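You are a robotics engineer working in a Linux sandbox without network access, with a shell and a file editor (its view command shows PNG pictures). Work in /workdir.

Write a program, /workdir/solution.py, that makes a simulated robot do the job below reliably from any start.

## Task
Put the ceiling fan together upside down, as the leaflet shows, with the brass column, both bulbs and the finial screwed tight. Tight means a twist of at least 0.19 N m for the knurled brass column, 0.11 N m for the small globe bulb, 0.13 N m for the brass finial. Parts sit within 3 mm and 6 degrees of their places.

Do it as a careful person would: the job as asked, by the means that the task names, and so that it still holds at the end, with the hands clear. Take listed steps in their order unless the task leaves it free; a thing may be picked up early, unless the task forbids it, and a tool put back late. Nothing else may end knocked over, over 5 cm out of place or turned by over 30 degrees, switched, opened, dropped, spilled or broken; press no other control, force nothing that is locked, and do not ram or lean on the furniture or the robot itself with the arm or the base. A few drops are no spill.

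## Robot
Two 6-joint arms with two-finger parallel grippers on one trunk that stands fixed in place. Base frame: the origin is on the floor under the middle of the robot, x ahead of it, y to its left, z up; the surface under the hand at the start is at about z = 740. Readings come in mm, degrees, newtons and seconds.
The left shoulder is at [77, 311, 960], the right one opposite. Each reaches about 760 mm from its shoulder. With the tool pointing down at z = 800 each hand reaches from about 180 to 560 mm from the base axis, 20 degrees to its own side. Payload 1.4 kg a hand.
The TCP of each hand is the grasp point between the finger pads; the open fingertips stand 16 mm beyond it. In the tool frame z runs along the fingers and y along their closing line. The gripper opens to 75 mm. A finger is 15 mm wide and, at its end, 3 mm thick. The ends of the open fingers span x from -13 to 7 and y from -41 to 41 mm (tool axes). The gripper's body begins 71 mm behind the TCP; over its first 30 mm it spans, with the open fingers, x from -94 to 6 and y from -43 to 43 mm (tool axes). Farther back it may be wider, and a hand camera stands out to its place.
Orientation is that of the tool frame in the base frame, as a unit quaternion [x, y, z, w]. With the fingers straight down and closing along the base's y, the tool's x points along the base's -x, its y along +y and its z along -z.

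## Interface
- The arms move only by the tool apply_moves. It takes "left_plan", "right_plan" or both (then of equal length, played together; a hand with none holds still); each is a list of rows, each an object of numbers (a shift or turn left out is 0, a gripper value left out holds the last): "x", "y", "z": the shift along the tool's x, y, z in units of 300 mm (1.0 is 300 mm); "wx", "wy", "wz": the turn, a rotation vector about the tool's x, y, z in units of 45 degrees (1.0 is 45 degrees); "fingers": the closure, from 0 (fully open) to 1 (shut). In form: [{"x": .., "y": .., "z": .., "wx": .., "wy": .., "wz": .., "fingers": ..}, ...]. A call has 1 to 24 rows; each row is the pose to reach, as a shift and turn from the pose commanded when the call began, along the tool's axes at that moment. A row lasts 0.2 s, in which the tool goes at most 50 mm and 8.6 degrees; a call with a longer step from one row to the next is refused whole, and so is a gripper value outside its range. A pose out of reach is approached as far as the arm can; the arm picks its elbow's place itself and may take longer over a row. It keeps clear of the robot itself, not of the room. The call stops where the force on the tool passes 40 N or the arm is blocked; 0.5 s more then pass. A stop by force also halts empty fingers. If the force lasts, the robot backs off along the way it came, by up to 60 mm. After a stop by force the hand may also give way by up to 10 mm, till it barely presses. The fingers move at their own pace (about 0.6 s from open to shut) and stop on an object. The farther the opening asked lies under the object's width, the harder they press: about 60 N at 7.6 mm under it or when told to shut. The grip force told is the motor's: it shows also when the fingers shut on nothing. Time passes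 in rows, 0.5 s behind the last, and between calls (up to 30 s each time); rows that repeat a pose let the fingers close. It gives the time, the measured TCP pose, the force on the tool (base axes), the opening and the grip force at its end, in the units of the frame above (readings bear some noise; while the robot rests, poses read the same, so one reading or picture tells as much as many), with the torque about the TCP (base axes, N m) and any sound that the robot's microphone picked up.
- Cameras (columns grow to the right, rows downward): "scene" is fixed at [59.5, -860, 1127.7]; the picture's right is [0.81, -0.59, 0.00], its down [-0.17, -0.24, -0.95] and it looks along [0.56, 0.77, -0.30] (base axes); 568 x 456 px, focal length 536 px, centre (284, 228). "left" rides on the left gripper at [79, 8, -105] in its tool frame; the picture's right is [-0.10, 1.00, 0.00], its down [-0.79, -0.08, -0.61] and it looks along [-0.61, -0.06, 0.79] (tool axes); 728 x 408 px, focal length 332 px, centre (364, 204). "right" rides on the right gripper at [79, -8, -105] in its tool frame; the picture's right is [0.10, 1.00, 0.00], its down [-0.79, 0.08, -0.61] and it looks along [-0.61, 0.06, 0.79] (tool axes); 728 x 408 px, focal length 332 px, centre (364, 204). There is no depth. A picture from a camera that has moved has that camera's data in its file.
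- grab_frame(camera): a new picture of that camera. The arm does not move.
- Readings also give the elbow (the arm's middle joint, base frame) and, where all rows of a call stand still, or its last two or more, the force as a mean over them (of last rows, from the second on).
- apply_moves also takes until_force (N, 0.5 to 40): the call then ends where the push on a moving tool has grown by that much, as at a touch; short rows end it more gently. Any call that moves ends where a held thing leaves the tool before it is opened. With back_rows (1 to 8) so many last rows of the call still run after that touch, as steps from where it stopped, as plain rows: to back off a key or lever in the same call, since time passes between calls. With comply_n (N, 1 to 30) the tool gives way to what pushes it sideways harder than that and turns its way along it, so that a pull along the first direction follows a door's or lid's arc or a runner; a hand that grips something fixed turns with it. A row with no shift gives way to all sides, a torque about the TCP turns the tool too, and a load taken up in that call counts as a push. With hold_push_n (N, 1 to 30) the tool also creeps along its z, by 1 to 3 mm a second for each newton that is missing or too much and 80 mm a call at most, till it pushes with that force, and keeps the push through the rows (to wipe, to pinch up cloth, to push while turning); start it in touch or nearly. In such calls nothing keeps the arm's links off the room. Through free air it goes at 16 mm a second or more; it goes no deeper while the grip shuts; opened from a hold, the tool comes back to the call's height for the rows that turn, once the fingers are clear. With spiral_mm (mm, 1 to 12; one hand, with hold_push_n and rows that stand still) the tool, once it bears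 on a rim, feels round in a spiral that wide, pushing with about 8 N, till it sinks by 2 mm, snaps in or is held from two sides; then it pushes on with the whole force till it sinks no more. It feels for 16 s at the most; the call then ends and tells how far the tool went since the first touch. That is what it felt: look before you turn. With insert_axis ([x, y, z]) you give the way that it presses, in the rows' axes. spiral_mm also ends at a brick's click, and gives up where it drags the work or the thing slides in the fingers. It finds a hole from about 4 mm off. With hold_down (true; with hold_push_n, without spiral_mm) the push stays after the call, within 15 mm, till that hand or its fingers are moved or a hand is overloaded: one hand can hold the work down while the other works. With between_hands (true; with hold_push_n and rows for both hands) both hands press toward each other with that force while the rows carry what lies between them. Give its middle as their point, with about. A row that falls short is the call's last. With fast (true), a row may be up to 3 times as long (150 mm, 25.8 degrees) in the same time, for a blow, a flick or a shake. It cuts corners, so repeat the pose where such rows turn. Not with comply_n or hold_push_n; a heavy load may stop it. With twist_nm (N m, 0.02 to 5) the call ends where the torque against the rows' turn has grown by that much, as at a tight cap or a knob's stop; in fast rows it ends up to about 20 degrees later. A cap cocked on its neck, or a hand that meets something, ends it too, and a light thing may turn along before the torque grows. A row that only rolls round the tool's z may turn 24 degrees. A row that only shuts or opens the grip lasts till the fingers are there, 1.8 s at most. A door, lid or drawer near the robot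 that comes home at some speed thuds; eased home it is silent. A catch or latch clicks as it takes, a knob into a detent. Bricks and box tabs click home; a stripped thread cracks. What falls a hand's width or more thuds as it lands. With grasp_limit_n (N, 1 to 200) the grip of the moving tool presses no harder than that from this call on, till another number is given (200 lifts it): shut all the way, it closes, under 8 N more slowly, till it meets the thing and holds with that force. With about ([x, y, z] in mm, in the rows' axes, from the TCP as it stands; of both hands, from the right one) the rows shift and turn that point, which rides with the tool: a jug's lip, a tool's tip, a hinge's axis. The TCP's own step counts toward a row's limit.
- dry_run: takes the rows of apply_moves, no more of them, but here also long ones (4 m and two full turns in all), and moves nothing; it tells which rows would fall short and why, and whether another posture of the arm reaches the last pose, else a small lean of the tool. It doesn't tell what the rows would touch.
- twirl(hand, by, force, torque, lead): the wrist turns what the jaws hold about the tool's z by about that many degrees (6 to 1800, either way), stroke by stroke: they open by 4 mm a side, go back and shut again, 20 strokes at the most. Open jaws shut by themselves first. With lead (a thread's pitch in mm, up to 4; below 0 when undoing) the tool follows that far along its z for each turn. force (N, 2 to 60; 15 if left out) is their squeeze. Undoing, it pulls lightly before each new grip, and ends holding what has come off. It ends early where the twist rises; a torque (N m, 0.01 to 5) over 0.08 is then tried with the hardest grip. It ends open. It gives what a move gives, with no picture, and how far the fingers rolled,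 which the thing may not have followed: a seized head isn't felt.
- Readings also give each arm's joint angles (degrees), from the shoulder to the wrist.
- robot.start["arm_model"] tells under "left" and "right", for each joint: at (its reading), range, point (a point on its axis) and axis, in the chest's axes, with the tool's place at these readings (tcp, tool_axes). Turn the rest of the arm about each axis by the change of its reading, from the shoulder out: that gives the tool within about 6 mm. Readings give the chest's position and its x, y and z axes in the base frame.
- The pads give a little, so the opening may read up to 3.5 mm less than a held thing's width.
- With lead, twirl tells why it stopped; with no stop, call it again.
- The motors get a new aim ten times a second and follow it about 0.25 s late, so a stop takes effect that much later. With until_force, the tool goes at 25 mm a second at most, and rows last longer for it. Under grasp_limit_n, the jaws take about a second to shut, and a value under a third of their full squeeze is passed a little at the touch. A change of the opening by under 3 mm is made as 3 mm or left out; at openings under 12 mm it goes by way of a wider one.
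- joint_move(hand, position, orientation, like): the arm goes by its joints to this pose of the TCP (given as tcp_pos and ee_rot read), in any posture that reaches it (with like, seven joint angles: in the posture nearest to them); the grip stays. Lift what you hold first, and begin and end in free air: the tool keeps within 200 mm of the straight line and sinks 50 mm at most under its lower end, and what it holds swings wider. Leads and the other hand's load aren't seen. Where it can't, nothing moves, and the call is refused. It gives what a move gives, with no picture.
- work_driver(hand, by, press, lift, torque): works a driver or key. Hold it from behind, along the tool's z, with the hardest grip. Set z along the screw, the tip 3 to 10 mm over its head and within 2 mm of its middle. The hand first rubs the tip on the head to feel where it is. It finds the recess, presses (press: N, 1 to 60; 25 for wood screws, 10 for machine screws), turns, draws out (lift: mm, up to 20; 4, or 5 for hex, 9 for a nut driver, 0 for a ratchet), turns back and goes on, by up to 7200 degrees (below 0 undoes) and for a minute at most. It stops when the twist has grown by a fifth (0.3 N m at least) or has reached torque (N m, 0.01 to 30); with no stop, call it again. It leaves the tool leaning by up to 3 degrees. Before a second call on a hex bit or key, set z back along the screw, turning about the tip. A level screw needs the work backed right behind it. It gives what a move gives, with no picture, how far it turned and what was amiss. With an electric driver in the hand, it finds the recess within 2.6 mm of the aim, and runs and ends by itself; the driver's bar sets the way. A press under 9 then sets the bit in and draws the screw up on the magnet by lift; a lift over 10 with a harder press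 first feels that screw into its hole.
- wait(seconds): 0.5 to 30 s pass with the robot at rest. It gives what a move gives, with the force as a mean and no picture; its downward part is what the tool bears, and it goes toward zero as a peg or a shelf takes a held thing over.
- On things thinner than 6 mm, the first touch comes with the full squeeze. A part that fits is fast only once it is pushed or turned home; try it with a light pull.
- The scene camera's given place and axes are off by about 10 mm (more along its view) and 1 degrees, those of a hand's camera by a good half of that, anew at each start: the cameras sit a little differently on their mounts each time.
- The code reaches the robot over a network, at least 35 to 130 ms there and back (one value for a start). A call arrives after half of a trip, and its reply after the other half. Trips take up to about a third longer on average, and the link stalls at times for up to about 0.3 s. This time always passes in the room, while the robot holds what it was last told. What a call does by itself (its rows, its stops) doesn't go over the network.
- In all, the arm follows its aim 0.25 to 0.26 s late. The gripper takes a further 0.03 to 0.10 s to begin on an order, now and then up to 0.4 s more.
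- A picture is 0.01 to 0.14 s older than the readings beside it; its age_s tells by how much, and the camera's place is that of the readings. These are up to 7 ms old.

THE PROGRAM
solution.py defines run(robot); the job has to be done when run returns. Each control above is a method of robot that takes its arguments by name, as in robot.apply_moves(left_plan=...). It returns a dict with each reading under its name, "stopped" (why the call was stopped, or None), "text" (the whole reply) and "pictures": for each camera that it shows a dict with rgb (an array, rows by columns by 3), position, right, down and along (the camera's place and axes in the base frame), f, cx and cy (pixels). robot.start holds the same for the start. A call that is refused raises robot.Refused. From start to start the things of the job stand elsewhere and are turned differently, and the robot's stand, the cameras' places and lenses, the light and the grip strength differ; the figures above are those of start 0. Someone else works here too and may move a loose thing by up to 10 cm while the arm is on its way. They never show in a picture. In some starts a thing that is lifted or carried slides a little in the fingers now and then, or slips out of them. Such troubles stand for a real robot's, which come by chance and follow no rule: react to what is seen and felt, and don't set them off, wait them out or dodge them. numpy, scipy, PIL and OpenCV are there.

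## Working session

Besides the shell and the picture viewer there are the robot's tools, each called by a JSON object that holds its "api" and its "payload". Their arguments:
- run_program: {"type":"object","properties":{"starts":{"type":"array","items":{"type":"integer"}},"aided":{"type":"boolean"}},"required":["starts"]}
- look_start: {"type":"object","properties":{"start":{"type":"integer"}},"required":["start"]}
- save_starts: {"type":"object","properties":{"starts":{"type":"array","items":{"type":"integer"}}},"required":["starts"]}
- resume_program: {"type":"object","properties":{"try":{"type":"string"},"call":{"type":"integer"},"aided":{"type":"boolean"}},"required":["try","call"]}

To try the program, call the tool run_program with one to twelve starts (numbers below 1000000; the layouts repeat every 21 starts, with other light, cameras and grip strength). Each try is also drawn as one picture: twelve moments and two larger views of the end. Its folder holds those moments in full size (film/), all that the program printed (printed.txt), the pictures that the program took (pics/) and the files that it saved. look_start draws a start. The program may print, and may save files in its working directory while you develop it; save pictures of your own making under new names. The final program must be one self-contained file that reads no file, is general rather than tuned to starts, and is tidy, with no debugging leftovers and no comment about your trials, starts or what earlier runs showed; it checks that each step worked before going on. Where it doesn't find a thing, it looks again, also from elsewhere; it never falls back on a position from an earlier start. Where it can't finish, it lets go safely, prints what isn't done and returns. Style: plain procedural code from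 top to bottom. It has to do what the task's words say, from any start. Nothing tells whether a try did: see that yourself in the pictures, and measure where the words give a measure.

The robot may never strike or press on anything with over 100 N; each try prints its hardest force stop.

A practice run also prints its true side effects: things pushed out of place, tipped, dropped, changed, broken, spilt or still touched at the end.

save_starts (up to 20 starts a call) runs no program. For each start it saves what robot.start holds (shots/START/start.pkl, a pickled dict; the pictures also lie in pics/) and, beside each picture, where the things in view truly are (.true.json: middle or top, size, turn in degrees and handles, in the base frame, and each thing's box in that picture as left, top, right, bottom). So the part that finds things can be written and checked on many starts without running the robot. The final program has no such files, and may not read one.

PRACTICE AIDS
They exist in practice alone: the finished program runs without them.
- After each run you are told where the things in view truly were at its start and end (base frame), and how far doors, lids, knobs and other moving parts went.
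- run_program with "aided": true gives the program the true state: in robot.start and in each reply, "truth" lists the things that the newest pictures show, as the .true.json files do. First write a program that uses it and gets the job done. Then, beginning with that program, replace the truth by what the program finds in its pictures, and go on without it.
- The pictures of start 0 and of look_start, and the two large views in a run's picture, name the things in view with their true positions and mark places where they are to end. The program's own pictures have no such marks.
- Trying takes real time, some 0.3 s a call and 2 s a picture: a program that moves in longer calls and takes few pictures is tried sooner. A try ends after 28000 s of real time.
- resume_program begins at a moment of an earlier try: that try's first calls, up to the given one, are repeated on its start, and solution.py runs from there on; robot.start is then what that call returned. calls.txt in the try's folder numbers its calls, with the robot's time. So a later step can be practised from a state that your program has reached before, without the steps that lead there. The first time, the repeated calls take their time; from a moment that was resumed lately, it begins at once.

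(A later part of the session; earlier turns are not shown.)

```bash
cd /workdir; cat src/a_geom.py src/b_shapes.py src/c_parts.py
```

```text
from functools import lru_cache
from types import SimpleNamespace

import cv2
import numpy as np
from scipy.sparse.csgraph import dijkstra
from scipy.spatial import ConvexHull
from scipy.spatial.transform import Rotation

X, Y, Z = np.eye(3)
job = SimpleNamespace()     # all that is known of the robot and the parts


class Failed(Exception):
    """A step that did not work."""


# ---------------------------------------------------------------- geometry
# Poses are 4 x 4 matrices, or stacks of them; lengths are in mm and angles in degrees.

def length(v):
    return np.linalg.norm(v, axis=-1)


def unit(v):
    v = np.asarray(v, float)
    return v / np.maximum(length(v), 1e-9)[..., None]


def shift(x, y=None, z=None):
    vector = np.asarray(x if y is None else (x, y, z), float)
    pose = np.tile(np.eye(4), vector.shape[:-1] + (1, 1))
    pose[..., :3, 3] = vector
    return pose


def turn(vector, about=None):
    """The rotation by a rotation vector, about the origin or a given point."""
    vector = np.asarray(vector, float)
    pose = shift(0 * vector)
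    matrices = Rotation.from_rotvec(np.radians(vector.reshape(-1, 3))).as_matrix()
    pose[..., :3, :3] = matrices.reshape(vector.shape + (3,))
    return pose if about is None else shift(about) @ pose @ shift(-np.asarray(about))


def spin(axis, angles, about=None):
    return turn(np.multiply.outer(angles, axis), about)


def turn_of(pose):
    return np.degrees(Rotation.from_matrix(pose[..., :3, :3]).as_rotvec())


def nudge(six, about=(0, 0, 0)):
    """A turn about a point and a shift, as one pose."""
    return shift(six[..., :3]) @ turn(six[..., 3:], about)


def six_of(pose):
    return np.concatenate([pose[..., :3, 3], turn_of(pose)], -1)


def inv(pose):
    return np.linalg.inv(pose)


def rotate(pose, vectors):
    return np.asarray(vectors, float) @ pose[..., :3, :3].swapaxes(-1, -2)


def apply(pose, points):
    turned = rotate(pose, points)
    return turned + (pose[..., :3, 3] if np.ndim(points) == 1 else pose[..., None, :3, 3])


def heading(v):
    return np.degrees(np.arctan2(v[..., 1], v[..., 0]))


def toward(angle):
    angle = np.radians(angle)
    return np.stack([np.cos(angle), np.sin(angle), 0 * angle], -1)


def wrap(angle, period=360.0):
    return (angle + period / 2) % period - period / 2


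def angle_between(a, b):
    return np.degrees(np.arccos(np.clip((unit(a) * unit(b)).sum(-1), -1, 1)))


def tool_pose(point, yaw, pitch):
    """Fingers down at pitch 0, and level toward yaw at pitch 90."""
    return shift(point) @ spin(Z, yaw) @ spin(Y, 180 - np.asarray(pitch))


# ---------------------------------------------------------------- shapes
# A shape lists what a camera can see of a part: points on its sharp edges
# (place, tangent, both faces' normals, spacing, tone), points on the outline
# of its round bodies, and convex solids that hide what lies behind them.
# The tone is -1 for a body darker than its surroundings, else 0.

def edge_points(a, b, normal_1, normal_2, step, tone):
    count = max(1, int(length(b - a) / step + 0.37))
    along = ((np.arange(count) + 0.5) / count)[:, None]
    rest = np.r_[unit(b - a), normal_1, normal_2, length(b - a) / count, tone]
    return np.hstack([a + along * (b - a), np.tile(rest, (count, 1))])


def hull_planes(points):
    planes = ConvexHull(points).equations
    return planes[np.sort(np.unique(planes.round(4) + 0.0, axis=0, return_index=True)[1])]


def prism(bottom, top, step=3.0, tone=0, solid=True, sides=True):
    """A body between two polygons, both listed anticlockwise from above."""
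    bottom, top = np.asarray(bottom, float), np.asarray(top, float)
    up = unit(np.cross(top - top.mean(0), np.roll(top, -1, 0) - top).sum(0))
    walls = unit(np.cross(np.roll(bottom, -1, 0) - bottom, top - bottom))
    edges = []
    for i, wall in enumerate(walls):
        k = (i + 1) % len(walls)
        edges.append(edge_points(top[i], top[k], wall, up, step, tone))
        edges.append(edge_points(bottom[i], bottom[k], wall, -up, step, tone))
        if sides:
            edges.append(edge_points(bottom[i], top[i], wall, walls[i - 1], step, tone))
    return dict(edges=np.vstack(edges), rounds=[], solids=[np.vstack([bottom, top])] if solid else [])


def rectangle(x0, x1, half_y, z):
    return np.array([[x0, -half_y, z], [x1, -half_y, z], [x1, half_y, z], [x0, half_y, z]], float)


def block(x0, x1, half_y, z0, z1, **options):
    return prism(rectangle(x0, x1, half_y, z0), rectangle(x0, x1, half_y, z1), **options)


def outline(corners, facing=Z, step=2.5):
    """A closed line on a face, such as the mouth of a hole."""
    pairs = zip(corners, np.roll(corners, -1, 0))
    return dict(edges=np.vstack([edge_points(a, b, facing, facing, step, 0) for a, b in pairs]), rounds=[], solids=[])


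def circle(radius, z, normal_1=(0, 1), normal_2=None, step=2.5, tone=0):
    """A round edge; its faces' normals are given as (outward, upward)."""
    count = 4 * max(3, int(1.57 * radius / step + 0.37))
    out = toward(np.arange(count) * 360 / count)
    normals = [out * n[0] + Z * n[1] for n in (normal_1, normal_1 if normal_2 is None else normal_2)]
    rest = np.tile([2 * np.pi * radius / count, tone], (count, 1))
    return dict(edges=np.hstack([out * radius + Z * z, np.cross(Z, out), *normals, rest]), rounds=[], solids=[])


def lathe(profile, sharp=(), step=2.5, tone=0, solid=True):
    """A convex round body from (radius, z) pairs, upward; sharp lists the pairs that are edges."""
    profile = np.asarray(profile, float)
    runs = np.diff(profile, axis=0)
    normals = np.vstack([[0, -1], unit(runs[:, ::-1] * [1, -1]), [0, 1]])
    rows = []
    for start, run, normal in zip(profile, runs, normals[1:]):
        count = max(1, int(length(run) / step + 0.37))
        rows += [np.r_[start + run * (k + 0.5) / count, normal, length(run) / count, tone] for k in range(count)]
    ring = toward(np.arange(0, 360, 22.5))
    corners = np.vstack([ring * max(r, 0.1) + Z * z for r, z in profile])
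    body = dict(edges=np.zeros((0, 14)), rounds=[(np.eye(4), np.array(rows))], solids=[corners] if solid else [])
    return join(body, *[circle(*profile[i], normals[i], normals[i + 1], step, tone) for i in sharp])


def cylinder(radius, z0, z1, **options):
    return lathe([(radius, z0), (radius, z1)], sharp=(0, 1), **options)


def bulk(shape):
    """The shape as an obstacle only, with no lines."""
    return dict(shape, edges=shape["edges"][:0], rounds=[])


def moved(shape, pose):
    edges = shape["edges"].copy()
    edges[:, :12] = rotate(pose, edges[:, :12].reshape(-1, 3)).reshape(-1, 12)
    edges[:, :3] += pose[:3, 3]
    return dict(edges=edges, rounds=[(pose @ at, rows) for at, rows in shape["rounds"]],
                solids=[apply(pose, corners) for corners in shape["solids"]])


def join(*shapes):
    return dict(edges=np.vstack([s["edges"] for s in shapes]), rounds=sum((s["rounds"] for s in shapes), []),
                solids=sum((s["solids"] for s in shapes), []))


def contour(shape, eye):
    """Points, tangents, outward normals, spacings and tones of the shape's lines, and which ones face the eye."""
    edges = shape["edges"]
    sight = unit(eye - edges[:, :3])
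    facing_1, facing_2 = (sight * edges[:, 6:9]).sum(1), (sight * edges[:, 9:12]).sum(1)
    rim = np.minimum(facing_1, facing_2) < 0
    rows = [np.c_[edges[:, :6], edges[:, 6:9] + edges[:, 9:12], edges[:, 12], edges[:, 13] * rim]]
    shown = [np.maximum(facing_1, facing_2) > 0.06]
    for at, profile in shape["rounds"]:
        local = apply(inv(at), eye)
        radius, z, outward, upward = profile[:, :4].T
        cosine = (radius - upward * (local[2] - z) / np.maximum(outward, 1e-3)) / max(np.hypot(*local[:2]), 1e-3)
        for side in (-1, 1):
            angle = np.arctan2(local[1], local[0]) + side * np.arccos(np.clip(cosine, -1, 1))
            out = np.c_[np.cos(angle), np.sin(angle), 0 * angle]
            points = apply(at, out * radius[:, None] + Z * z[:, None])
            normals = rotate(at, out * outward[:, None] + Z * upward[:, None])
            rows.append(np.c_[points, unit(np.cross(normals, eye - points)), normals, profile[:, 4:]])
            shown.append(np.abs(cosine) < 1)
    return np.vstack(rows), np.concatenate(shown)


def hulls(shape):
    """The planes, middle and radius of each solid."""
    if "hulls" not in shape:
        shape["hulls"] = [(hull_planes(c), c.mean(0), length(c - c.mean(0)).max()) for c in shape["solids"]]
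    return shape["hulls"]


def hidden(points, eye, shape, margin):
    """Which points lie behind the shape's solids, grown by a margin; all in the shape's frame."""
    behind = np.zeros(len(points), bool)
    rays = eye - points
    ways = unit(rays)
    for planes, middle, radius in hulls(shape):
        offset = middle - eye
        near = np.flatnonzero((offset @ offset - (ways @ offset) ** 2 < (radius + margin) ** 2) & ~behind)
        if len(near):
            depth = margin - points[near] @ planes[:, :3].T - planes[:, 3]
            rate = rays[near] @ planes[:, :3].T
            reach = depth / np.where(np.abs(rate) < 1e-9, 1e-9, rate)
            enter = np.where(rate < 0, reach, 0).max(1)
            leave = np.where(rate >= 0, reach, 1).min(1)
            behind[near] = np.maximum(enter, 0) < np.minimum(leave, 1)
    return behind


def skin(shape, step):
    """Points spread over the faces of the shape's solids."""
    points = []
    for corners in shape["solids"]:
        for a, b, c in corners[ConvexHull(corners).simplices]:
            count = int(2 * max(length(b - a), length(c - a), length(c - b)) / step) + 1
            u, v = np.tril_indices(count + 1)
            points.append(a + np.outer(u, b - a) / count + np.outer(v, c - b) / count)
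    points = np.vstack([*shape["solids"], *points])
    return points[np.unique(np.floor(points / step), axis=0, return_index=True)[1]]


# ---------------------------------------------------------------- the parts and the hands
# A round part has its origin at the middle of its lower end, as it sits in the fan.

TABLE, FELT = 740.0, 749.0
SOCKET_AT, SOCKET_TOP, COLLAR_TOP, SPINDLE_TOP, STUD_TOP = 52.0, 85.5, 100.6, 160.0, 172.0
LAMP_AT, LAMP_TOP = 47.1, 24.9
DOWEL = np.array([-190.0, 45, 0])


def motor_shape():
    socket = join(block(-13.7, 13.7, 12.7, 61.9, SOCKET_TOP, tone=-1), outline(rectangle(-9.2, 9.2, 7.8, SOCKET_TOP)))
    return join(bulk(lathe([(66.5, 0), (86.2, 20), (86.2, 43), (70.1, 61.9)])),
                circle(86.2, 29, (1, 0), step=6), circle(86.2, 36.7, (1, 0), step=6),
                circle(70.1, 61.9, step=5), cylinder(20, 61.9, COLLAR_TOP),
                *[moved(socket, spin(Z, angle) @ shift(SOCKET_AT * X)) for angle in (45, 135, 225, 315)],
                block(-5.87, 5.87, 5.87, COLLAR_TOP, 157.6, tone=-1),
                lathe([(4.4, SPINDLE_TOP), (4.4, STUD_TOP)], sharp=(1,)))


def paddle_shape():
    """Its origin is where the peg leaves the bar, which runs along x."""
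    root = 10.7 * toward(np.array([180, 210, 240, 270])) + [63.3, -23.7, 0]
    tip = 34.6 * toward(np.array([270, 292, 315, 338, 360])) + [222.5, -10, 0]
    half = np.vstack([root, tip])
    rim = np.vstack([half, half[::-1] * [1, -1, 1]])
    blade = moved(prism(rim - 3.8 * Z, rim, step=5, sides=False), shift(-0.85 * Z) @ spin(X, 11.6))
    return join(block(-9.6, 126.6, 8.7, 0, 12.4), block(-8, 8, 6.5, -20, 0), blade)


def pan_shape():
    lamp = join(cylinder(10.2, 3, LAMP_TOP, tone=-1), circle(7.4, LAMP_TOP))
    return join(bulk(cylinder(83.3, 0, 3)), circle(83.3, 11.2, (1, 0), (0, 1), step=5), circle(83.3, 0, (1, 0), step=5),
                block(-16, 16, 16, 3, 25.9), outline(rectangle(-6.1, 6.1, 6.1, 25.9)),
                moved(lamp, shift(LAMP_AT * Y)), moved(lamp, shift(-LAMP_AT * Y)))


def bulb_shape():
    globe = 16 * toward(np.arange(-30, 91, 10))[:, :2] + [0, 38.6]
    return join(lathe([(5.3, 1), (5.3, 11)], sharp=(0,)), bulk(lathe([(5.3, 11), (6.9, 18.3)])),
                lathe([(6.9, 18.3), *globe]))


def board_shape():
    """The felt board, with the stands and blocks on it; its origin is at the middle of its top."""
    stand = block(-13.9, 13.9, 12.5, 0, 24.4)
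    rest = join(block(-14.8, 14.8, 14.8, 0, 15.8), circle(6.6, 15.8))
    return join(block(-245, 245, 520, -9, 0, step=12, solid=False),
                *[moved(stand, shift(-200.3, y, 0)) for y in (-450, -325, 325, 450)],
                moved(rest, shift(-40, -170, 0)), moved(rest, shift(0, -235, 0)),
                moved(bulk(cylinder(4, 0, 8)), shift(DOWEL)))


SHAPES = dict(
    board=board_shape(), motor=motor_shape(), paddle=paddle_shape(), pan=pan_shape(), bulb=bulb_shape(),
    cover=join(lathe([(67.9, 0), (67.9, 2.8), (28.4, 10.8)], step=4), circle(67.9, 2.8, step=5),
               cylinder(27, 10.8, 33.8), circle(9.5, 33.8)),
    column=join(lathe([(12.05, 0), (12.05, 54.3), (10.5, 56)], sharp=(0, 2)), lathe([(2.74, 56), (2.74, 99.5), (1.5, 100.9)])),
    shade=join(lathe([(77.8, 0), (77.9, 25), (77.3, 45), (70.8, 63), (57.2, 78), (31.1, 87), (18.8, 89.9)],
                     sharp=(0,), step=5), cylinder(18.85, 89.9, 104.1), circle(3.15, 104.1)),
    washer=join(cylinder(17, 0, 8.8, tone=-1), circle(4.1, 8.8)),
    finial=join(lathe([(11.8, 0), (11.8, 14.8), (4.5, 22.6)], sharp=(0,)), circle(4.15, 0, (0, -1)),
                lathe([(4.3, 23.5), (4.3, 28)])))
MIDDLES = dict(board=0 * Z, motor=85 * Z, paddle=80 * X, pan=15 * Z, bulb=36 * Z, cover=20 * Z, column=35 * Z,
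               shade=85 * Z, washer=4.4 * Z, finial=9 * Z)
WEIGHTS = dict(paddle=0.9, cover=1.4, pan=1.6, column=0.9, bulb=0.2, shade=1.4, washer=0.1, finial=0.4)


def kind_of(name):
    return name.split()[0]


def mirror(hand):
    return np.array([1, 1 if hand == "left" else -1, 1])


def nominal_mount(hand):
    """The pose of the hand's camera in the tool's frame."""
    side = mirror(hand)[1]
    mount = shift(79, 8 * side, -105)
    axes = np.c_[[-0.1 * side, 1, 0], [-0.79, -0.08 * side, -0.61], [-0.61, -0.06 * side, 0.79]]
    mount[:3, :3] = Rotation.from_matrix(axes).as_matrix()
    return mount


def finger_outline(hand, opening):
    """The lines of the open fingers as the hand's own camera sees them, each with the finger on one side."""
    runs = [(1, [(4.8, 2, 15.9), (4.8, 6.9, -11.1), (5, 21.8, -47.1), (3.4, 23.8, -51), (2.7, 24.2, -65)]),
            (1, [(-46.1, 1, -28.1), (-8.4, -1, 13.7), (5, -0.4, 16.9)]),
            (1, [(5.7, -31.6, -63.3), (5.5, -9.5, -63.2)]),
            (-1, [(-62, -25.8, -61.4), (5.4, -25.5, -61.4), (5.6, -25.4, -53.5), (5.3, -8, -11.2), (5, -3.5, 15.4),
                  (4.3, -1.2, 17.5), (-8.2, -0.6, 14.8), (-56, -3.3, -39.2)]),
            (0, [(-1.7, -17.9, -69.8), (-1.7, 1.9, -69.8)])]
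    edges = []
    for side, corners in runs:
        corners = (np.array(corners) + Y * side * opening / 2) * mirror(hand)
        for a, b in zip(corners, corners[1:]):
            sight = unit(nominal_mount(hand)[:3, 3] - a)
            out = unit(np.cross(sight, b - a)) * mirror(hand)[1]
            edges.append(edge_points(a, b, unit(out + sight), unit(out - sight), 2.5, -1))
    return dict(edges=np.vstack(edges), rounds=[], solids=[])


@lru_cache(maxsize=None)
def gripper_shape(opening):
    """The fingers and the gripper's body, in the tool's frame."""
    sections = np.array([[(x, y, z) for x in (back, 5.5) for y in (0, thick)] for z, back, thick in
                         [(16, -9, 2.5), (-11, -31, 7), (-35, -53, 17), (-50, -80, 24), (-62, -94, 25.5)]])
    pieces = [np.vstack(pair) + Y * opening / 2 for pair in (sections[:2], sections[1:4], sections[3:])]
    body = block(-94, 6, 45, -101, -62)
    return dict(bulk(body), solids=pieces + [piece * [1, -1, 1] for piece in pieces] + body["solids"])


def wrist_shape(hand):
    """The gripper's motor and the camera on its rod, in the tool's frame."""
    return bulk(join(moved(cylinder(32, -200, -101), shift(-44 * X)), block(-15, 85, 10, -140, -115),
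                     moved(block(-12, 12, 12, -24, -1.5), nominal_mount(hand))))


WRISTS = {hand: wrist_shape(hand) for hand in ("left", "right")}
ARM_SHAPES = {1: bulk(block(-35, 35, 45, 0, 300)), 3: bulk(block(-80, 35, 38, -30, 105)),
              2: bulk(prism(rectangle(-95, 35, 45, -35), rectangle(-95, -25, 42, 280)))}
```

```bash
cd /workdir; cat src/d_edges.py src/e_kin.py src/f_track.py
```

```text
# ---------------------------------------------------------------- fitting shapes to pictures
# Poses here are in the camera's frame. Blinds are the (shape, pose, margin) of what may hide a shape.

def prepare(picture):
    """Adds what the edge search needs to a camera's picture."""
    smooth = cv2.GaussianBlur(picture["rgb"].astype(np.float32), (0, 0), 0.7)
    channels = cv2.transform(smooth, np.array([[1 / 3, 1 / 3, 1 / 3], [1, -1, 0], [0, 1, -1]]))
    slopes = [cv2.Sobel(channels, cv2.CV_32F, *d, scale=0.125) for d in ((1, 0), (0, 1))]
    return dict(rgb=smooth, floor=1.5 + 0.025 * channels[..., 0], slopes=slopes, f=picture["f"],
                centre=np.array([picture["cx"], picture["cy"]]) - 0.5)


def project(picture, points):
    return points[..., :2] / np.maximum(points[..., 2:], 1.0) * picture["f"] + picture["centre"]


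def inside(picture, pixels, border=3):
    height, width = picture["floor"].shape
    return ((pixels > border) & (pixels < [width - 1 - border, height - 1 - border])).all(-1)


def sample(image, pixels):
    pixels = pixels.astype(np.float32)
    return cv2.remap(image, pixels[..., 0], pixels[..., 1], cv2.INTER_LINEAR, borderMode=cv2.BORDER_REPLICATE)


def visible_lines(picture, shape, pose, blinds):
    """The points on the shape's lines that the picture can show; their tangents keep the shape on one side."""
    rows, shown = contour(shape, inv(pose)[:3, 3])
    points = apply(pose, rows[:, :3])
    keep = np.flatnonzero(shown & (points[:, 2] > 25) & inside(picture, project(picture, points)))
    for other, other_pose, margin in [(shape, pose, -0.4), *blinds]:
        back = inv(other_pose)
        keep = keep[~hidden(apply(back, points[keep]), back[:3, 3], other, margin)]
    rows = rows[keep]
    side = (np.cross(rows[:, 3:6], rows[:, :3] - inv(pose)[:3, 3]) * rows[:, 6:9]).sum(1)
    lines = dict(points=rows[:, :3], tangents=rows[:, 3:6] * np.where(side < 0, -1, 1)[:, None], tones=rows[:, 10])
    return dict(lines, weights=np.minimum(1, length(trace(picture, lines, pose)[1]) * rows[:, 9] / 4))


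def trace(picture, lines, pose):
    """The pixels of the lines' points, and their outward normals, as long as a millimetre of line."""
    points = apply(pose, lines["points"])
    pixels = project(picture, points)
    along = project(picture, points + rotate(pose, lines["tangents"])) - pixels
    return pixels, along[..., ::-1] * [1, -1]


def edge_candidates(picture, pixels, normals, tones, reach):
    """Offsets along each normal at which the contrast peaks, and how much each is like such an edge."""
    steps = np.arange(-reach - 1, reach + 1.1, 1.0)
    pixels = pixels[:, None] + steps[:, None] * normals[:, None]
    slope_x, slope_y = (sample(slope, pixels) for slope in picture["slopes"])
    across = slope_x * normals[:, None, :1] + slope_y * normals[:, None, 1:]
    contrast = length(across)
    aligned = contrast ** 2 / ((slope_x ** 2 + slope_y ** 2).sum(2) + 0.3)
    likeness = contrast ** 2 / (contrast ** 2 + sample(picture["floor"], pixels) ** 2) * aligned ** 4
    likeness *= np.where(across[..., 0] * tones[:, None] > 0, 0.15, 1.0)
    before, here, after = contrast[:, :-2], contrast[:, 1:-1], contrast[:, 2:]
    peak = (here > before) & (here >= after)
    offsets = steps[1:-1] + peak * 0.5 * (before - after) / np.minimum(before - 2 * here + after, -1e-6)
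    return offsets, peak * likeness[:, 1:-1] * np.sqrt(here / (here.max(1, keepdims=True) + 1e-6))


def edge_distances(picture):
    """For 24 directions, each pixel's distance to an edge that gets lighter that way; then to one of either sense."""
    if "distances" not in picture:
        slopes = [(slope * (100 / picture["floor"][..., None])).astype(np.int16) for slope in picture["slopes"]]
        rows, columns = np.nonzero(cv2.Canny(*slopes, 60, 110, L2gradient=True))
        slope = np.stack([s[rows, columns] for s in picture["slopes"]], -1)
        strongest = slope[np.arange(len(rows)), length(slope).argmax(1)]
        direction = heading(strongest) + 180 * ((strongest * slope[:, 0]).sum(1) < 0)
        maps = []
        for angle in range(0, 360, 15):
            blank, these = np.ones(picture["floor"].shape, np.uint8), np.abs(wrap(direction - angle)) < 16
            blank[rows[these], columns[these]] = 0
            maps.append(cv2.convertScaleAbs(cv2.distanceTransform(blank, cv2.DIST_L2, 3).clip(0, 60), alpha=4))
        picture["distances"] = np.stack(maps + [np.minimum(maps[k], maps[k - 12]) for k in range(24)])
    return picture["distances"]


def overlap(picture, lines, poses, slack):
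    """The share of the lines that lies within about slack pixels of a like edge, for each of the poses."""
    pixels, normals = trace(picture, lines, poses)
    seen = inside(picture, pixels)
    layer = np.round(heading(normals) / 15).astype(int) % 24 + 24 * (lines["tones"] == 0)
    columns, rows = np.moveaxis(np.round(pixels).astype(int) * seen[..., None], -1, 0)
    closeness = np.exp(-0.5 * (np.arange(256) / 4 / slack) ** 2)[edge_distances(picture)[layer, rows, columns]]
    return np.where(seen, closeness, 0.25) @ lines["weights"] / lines["weights"].sum()


def pixel_rates(picture, lines, pose, middle):
    """How far each line point moves along its normal as the shape is nudged about its middle."""
    pixels, normals = trace(picture, lines, pose)
    probes = project(picture, apply(nudge(0.01 * np.eye(6), middle) @ pose, lines["points"]))
    return pixels, unit(normals), 100 * ((probes - pixels) * unit(normals)).sum(-1).T


def search(picture, lines, pose, middle, prior, blur):
    """The likeliest nudges of the shape, by drawing from the prior and closing in on the best draws."""
    some = {key: values[::1 + len(values) // 90] for key, values in lines.items()}
    root, dice = np.linalg.cholesky(prior), np.random.default_rng(0)
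    parents, scale = np.zeros((1, 6)), 1.3
    while True:
        draws = parents[np.arange(900) % len(parents)] + dice.normal(size=(900, 6)) * scale
        draws[:len(parents)] = parents
        slack = max(1.3, 0.3 * blur * scale)
        scores = 40 * overlap(picture, some, nudge(draws @ root.T, middle) @ pose, slack) - (draws ** 2).sum(1) / 2
        order = np.argsort(-scores)
        if blur * scale < 2:
            return draws[order[:8]].mean(0) @ root.T
        parents, scale = draws[order[:int(6 + 40 * scale)]], scale * 0.45


def align(picture, shape, pose, middle, prior, blinds):
    """Nudges a shape onto the picture's edges, given the covariance of that nudge.

    Returns the nudge, its new covariance, the amount of line in view and the share of it that matches.
    """
    six, firmness = np.zeros(6), np.linalg.inv(prior)
    lines = visible_lines(picture, shape, pose, blinds)
    if lines["weights"].sum() < 4:
        return six, prior, 0.0, 0.0
    rates = pixel_rates(picture, lines, pose, middle)[2]
    blur = np.sqrt(np.average(((rates @ prior) * rates).sum(1), weights=lines["weights"]))
    if blur > 1.5:
        six = search(picture, lines, pose, middle, prior, blur)
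    for stage, width in enumerate((2.0, 1.3, 0.9, 0.7)):
        now = nudge(six, middle) @ pose
        if stage in (0, 2):
            lines = visible_lines(picture, shape, now, blinds)
        if lines["weights"].sum() < 4:
            return 0 * six, prior, 0.0, 0.0
        pixels, normals, rates = pixel_rates(picture, lines, now, middle + six[:3])
        offsets, likeness = edge_candidates(picture, pixels, normals, lines["tones"], int(2.5 * width + 1.5))
        step = np.zeros(6)
        for _ in range(5):
            share = likeness * np.exp(-0.5 * ((offsets - (rates @ step)[:, None]) / width) ** 2)
            total = share.sum(1)
            aims = (share * offsets).sum(1) / (total + 1e-9)
            trust = lines["weights"] * total / (total + 0.2) / (0.5 + width ** 2)
            normal = firmness + rates.T @ (rates * trust[:, None])
            step = np.linalg.solve(normal, rates.T @ (aims * trust) - firmness @ six)
        six = np.r_[six[:3] + step[:3], turn_of(turn(step[3:]) @ turn(six[3:]))]
    return six, np.linalg.inv(normal), lines["weights"].sum(), np.average(total.clip(0, 1), weights=lines["weights"])


# ---------------------------------------------------------------- the arms' joints
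# Both arms are alike. Each link has an offset and an axis; the fifth angle counts from straight ahead.

HANDS = ("left", "right")
SHOULDERS = dict(left=np.array([60.0, 300, 960]), right=np.array([60.0, -300, 960]))
LINKS = [(0 * X, Z), (20 * X, Y), (264 * Z, Y), (245 * Z - 60 * X, Y), (74.2 * Z, X), (0 * X, Z)]
TOOL = np.array([44, 0, 166.1])
LOWEST, HIGHEST = np.array([-120, -88, 22, -88, -88, -118]), np.array([120, 118, 175, 88, 88, 118])


def link_poses(hand, angles):
    """The poses of the six links and the tool."""
    poses = [shift(SHOULDERS[hand])]
    for k, (offset, axis) in enumerate(LINKS):
        poses.append(poses[-1] @ shift(offset) @ spin(axis, angles[..., k]))
    return np.stack(poses[1:] + [poses[-1] @ shift(TOOL)], -3)


def joint_angles(hand, tool):
    """The angles that give this pose of the tool; out of reach, the elbow comes out straight."""
    wrist = apply(tool, -TOOL) - SHOULDERS[hand]
    swing = heading(wrist)
    axes = spin(Z, -swing) @ tool
    lean = np.arctan2(axes[..., 0, 2], axes[..., 2, 2])
    out = length(wrist[..., :2]) - 20 - 74.2 * np.sin(lean)
    up = wrist[..., 2] - 74.2 * np.cos(lean)
    upper, fore = 264, np.hypot(60, 245)
    elbow = np.arccos(np.clip((out ** 2 + up ** 2 - upper ** 2 - fore ** 2) / (2 * upper * fore), -1, 1))
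    shoulder = np.arctan2(out, up) - np.arctan2(fore * np.sin(elbow), upper + fore * np.cos(elbow))
    elbow = elbow + np.arctan2(60, 245)
    angles = [np.radians(swing), shoulder, elbow, lean - shoulder - elbow,
              -np.arcsin(np.clip(axes[..., 1, 2], -1, 1)), np.arctan2(axes[..., 1, 0], axes[..., 1, 1])]
    return wrap(np.degrees(np.stack(angles, -1)))


def joint_axes(poses):
    return np.stack([rotate(poses[..., k, :, :], axis) for k, (_, axis) in enumerate(LINKS)], -2)


def joint_torques(poses, point, force, moment=0 * Z):
    """What a force (N) at a point and a moment (N m) come to at each joint."""
    levers = (np.asarray(point)[..., None, :] - poses[..., :6, :3, 3]) / 1000
    return (joint_axes(poses) * (np.cross(levers, force) + moment)).sum(-1)


# ---------------------------------------------------------------- keeping track
# One Kalman filter holds the errors of both arms, of the cameras' mounts and of every part's pose.
# Each frame rides on a parent: the world, a hand or another part. Its error is a nudge about its
# middle along the parent's axes. An arm's errors are, per joint, an offset, a flex under load
# and a play that changes as it moves, and then a shift of its shoulder.

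ARM_MEAN = np.r_[np.zeros(6), [0, 0.02, 0.04, 0.5, 1.2, 0.3], np.zeros(9)]
PLAY = np.array([0.06, 0.06, 0.08, 0.15, 0.15, 0.15])
ARM_SPREAD = np.r_[[0.5, 0.6, 0.6, 3, 1.5, 2], [0.01, 0.04, 0.08, 0.3, 0.7, 0.5], PLAY, [8, 6, 6]]


def reserve(name, spread):
    """Gives a name its share of the filter, with errors that are independent of all others."""
    if name not in job.slots:
        job.slots[name] = slice(len(job.cov), len(job.cov) + len(spread))
        job.cov = np.pad(job.cov, (0, len(spread)))
    slot = job.slots[name]
    job.cov[slot] = job.cov[:, slot] = 0
    job.cov[slot, slot] = np.diag(np.square(spread))


def attach(name, parent, pose, spread):
    """Says where a frame is on its parent, and how far off that may be."""
    job.frames[name] = (parent, pose)
    reserve(name, spread)


def loosen(name, spread):
    """Allows for a frame having moved by about so much."""
    slot = job.slots[name]
    job.cov[slot, slot] += np.diag(np.square(spread))


def middle_of(name):
    return MIDDLES.get(kind_of(name), 0 * Z)


def parts():
    return [name for name in job.frames if kind_of(name) in SHAPES]


def riders(parent):
    return [name for name in parts() if job.frames[name][0] == parent]


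def load_torques(hand, poses):
    """The joint torques from the weight of what the hand holds."""
    torques = 0 * poses[..., :6, 0, 0]
    for name in riders(hand):
        point = apply(poses[..., 6, :, :] @ job.frames[name][1], middle_of(name))
        torques = torques + joint_torques(poses, point, -WEIGHTS[kind_of(name)] * Z)
    return torques


def weight_torques(hand, angles):
    """The joint torques from the weight of the arm and its load."""
    poses = link_poses(hand, angles)
    return (load_torques(hand, poses) + joint_torques(poses, apply(poses[..., 6, :, :], [-35, 0, -120]), -9 * Z)
            + joint_torques(poses, poses[..., 3, :3, 3], -12 * Z) * [1, 1, 1, 0, 0, 0])


def angle_errors(hand, angles):
    offsets, flex, play = job.errors[hand][:18].reshape(3, 6)
    return offsets + flex * weight_torques(hand, angles) + play


def true_links(hand, angles):
    """Where the links truly are when the joints read these angles."""
    return shift(job.errors[hand][18:]) @ link_poses(hand, angles + angle_errors(hand, angles))


def angles_for(hand, tool):
    """What the joints have to read for the tool to be truly at this pose."""
    angles = joint_angles(hand, shift(-job.errors[hand][18:]) @ tool)
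    return angles - angle_errors(hand, angles - job.errors[hand][:6])


def twist_map(pose):
    """Turns a small nudge along a pose's axes and about its origin into one in the base frame."""
    axes = pose[:3, :3]
    return np.block([[axes, np.radians(np.cross(pose[:3, 3], axes.T)).T], [0 * axes, axes]])


def pose_of_frame(name):
    if name in HANDS:
        return true_links(name, job.angles[name])[6]
    return np.eye(4) if name == "world" else pose_of_frame(job.frames[name][0]) @ job.frames[name][1]


def rates_of(name):
    """How a frame moves with each error in the filter."""
    if name == "world":
        return np.zeros((6, len(job.cov)))
    if name in HANDS:
        poses, rates = true_links(name, job.angles[name]), rates_of("world")
        twists = np.c_[np.radians(np.cross(poses[:6, :3, 3], joint_axes(poses))), joint_axes(poses)].T
        rates[:, job.slots[name]] = np.c_[twists, twists * weight_torques(name, job.angles[name]), twists, np.eye(6, 3)]
        return rates
    parent, pose = job.frames[name]
    rates = rates_of(parent)
    rates[:, job.slots[name]] = twist_map(pose_of_frame(parent) @ shift(apply(pose, middle_of(name))))
    return rates


def correct(errors):
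    for hand in HANDS:
        job.errors[hand] = job.errors[hand] + errors[job.slots[hand]]
    for name, (parent, pose) in job.frames.items():
        job.frames[name] = (parent, nudge(errors[job.slots[name]], apply(pose, middle_of(name))) @ pose)


def take_readings(reply):
    """Notes a reply's readings. The finely read TCP sharpens the rounded angles."""
    job.reply = reply
    for hand in HANDS:
        read = np.delete(reply[hand + "_joint angles"], 2) - [0, 0, 0, 0, 90, 0]
        angles = read * ([-1, 1, 1, 1, -1, -1] if hand == "left" else 1)
        poses = link_poses(hand, angles)
        rates = np.radians(np.cross(joint_axes(poses), poses[6, :3, 3] - poses[:6, :3, 3]))
        angles += rates @ np.linalg.solve(rates.T @ rates + np.eye(3), reply[hand + "_tcp_pos"] - poses[6, :3, 3])
        kept = np.exp(-max(0, np.abs(angles - job.angles.get(hand, angles)).max() - 0.2) / 12)
        play = job.slots[hand].start + np.arange(12, 18)
        job.errors[hand][12:18] *= kept
        job.cov[play] *= kept
        job.cov[:, play] *= kept
        job.cov[play, play] += (1 - kept ** 2) * PLAY ** 2
        job.angles[hand] = angles


def opening_of(hand):
    return int(round(job.reply[hand + "_opening"]))


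def bodies_of(hand, opening=None):
    """The shapes that move with an arm, each with the number of its link and its pose on that link."""
    gripper = gripper_shape(opening_of(hand) if opening is None else int(opening))
    return ([(shape, link, np.eye(4)) for link, shape in [*ARM_SHAPES.items(), (6, WRISTS[hand]), (6, gripper)]]
            + [(SHAPES[kind_of(name)], 6, job.frames[name][1]) for name in riders(hand)])


def arm_shapes(hand):
    links = true_links(hand, job.angles[hand])
    return [(shape, links[link] @ pose) for shape, link, pose in bodies_of(hand)[:5]]


def blinds_for(camera, name):
    """What may hide a part from a camera, in the base frame."""
    blinds = [(SHAPES[kind_of(other)], pose_of_frame(other), -0.4) for other in parts() if other != name]
    for hand in HANDS:
        blinds += [(*arm_shapes(hand)[4], 1.0)] if hand == camera else [(*body, 2.0) for body in arm_shapes(hand)]
    return blinds


def view_of(camera, name):
    """A part's shape, its pose and its blinds, in the camera's frame. A hand's name means its fingers."""
    back = inv(pose_of_frame(camera + " camera"))
    if name in HANDS:
        return finger_outline(name, opening_of(name)), back @ pose_of_frame(name), []
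    blinds = [(shape, back @ pose, margin) for shape, pose, margin in blinds_for(camera, name)]
    return SHAPES[kind_of(name)], back @ pose_of_frame(name), blinds


def fit(picture, camera, name):
    """Fits a part to the picture within what is known of its place, and learns nothing yet."""
    shape, pose, blinds = view_of(camera, name)
    middle = apply(pose, middle_of(name))
    rates = inv(twist_map(pose_of_frame(camera + " camera") @ shift(middle)))
    rates = rates @ (rates_of(name) - rates_of(camera + " camera"))
    ray, far = unit(middle), length(middle)
    prior = rates @ job.cov @ rates.T + np.diag([(0.0006 * far) ** 2] * 3 + [0.25 ** 2] * 3)
    prior[:3, :3] += np.outer(ray, ray) * (0.005 * far) ** 2
    six, posterior, amount, share = align(picture, shape, pose, middle, prior, blinds)
    return SimpleNamespace(six=six, gain=job.cov @ rates.T @ inv(prior), narrowed=prior - posterior, amount=amount,
                           share=share, evidence=amount * (share - 0.3) - six @ inv(prior) @ six / 8)


def sight(picture, camera, name, enough=0.4):
    """Looks for a part about where it should be, and learns from it if it is there."""
    for attempt in range(2):
        seen = fit(picture, camera, name)
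        if seen.share < enough:
            break
        correct(seen.gain @ seen.six)
        if attempt or max(length(seen.six[:3]) / 8, length(seen.six[3:]) / 4) < 1:
            job.cov = job.cov - seen.gain @ seen.narrowed @ seen.gain.T
            job.cov = (job.cov + job.cov.T) / 2
            break
    return seen


def try_places(picture, camera, name, places, favour=0.0):
    """Attaches a part at that (parent, pose, spread) which fits the picture best, and returns the fit.

    The first place is favoured by a share of its lines.
    """
    fits = []
    for place in places:
        attach(name, *place)
        fits.append(fit(picture, camera, name))
    best = int(np.argmax([seen.evidence + favour * seen.amount * (seen is fits[0]) for seen in fits]))
    attach(name, *places[best])
    return fits[best]


def begin_tracking(start):
    job.slots, job.frames, job.angles, job.cov = {}, {}, {}, np.zeros((0, 0))
    job.errors = {hand: ARM_MEAN.copy() for hand in HANDS}
    for hand in HANDS:
        reserve(hand, ARM_SPREAD)
        attach(hand + " camera", hand, nominal_mount(hand), [5, 4, 6, 0.45, 0.45, 0.45])
    attach("board", "world", shift(560, -25, FELT), [45, 45, 0.2, 0.1, 0.1, 2])
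    take_readings(start)
    for hand in HANDS:
        sight(prepare(start["pictures"][hand]), hand, hand)
```

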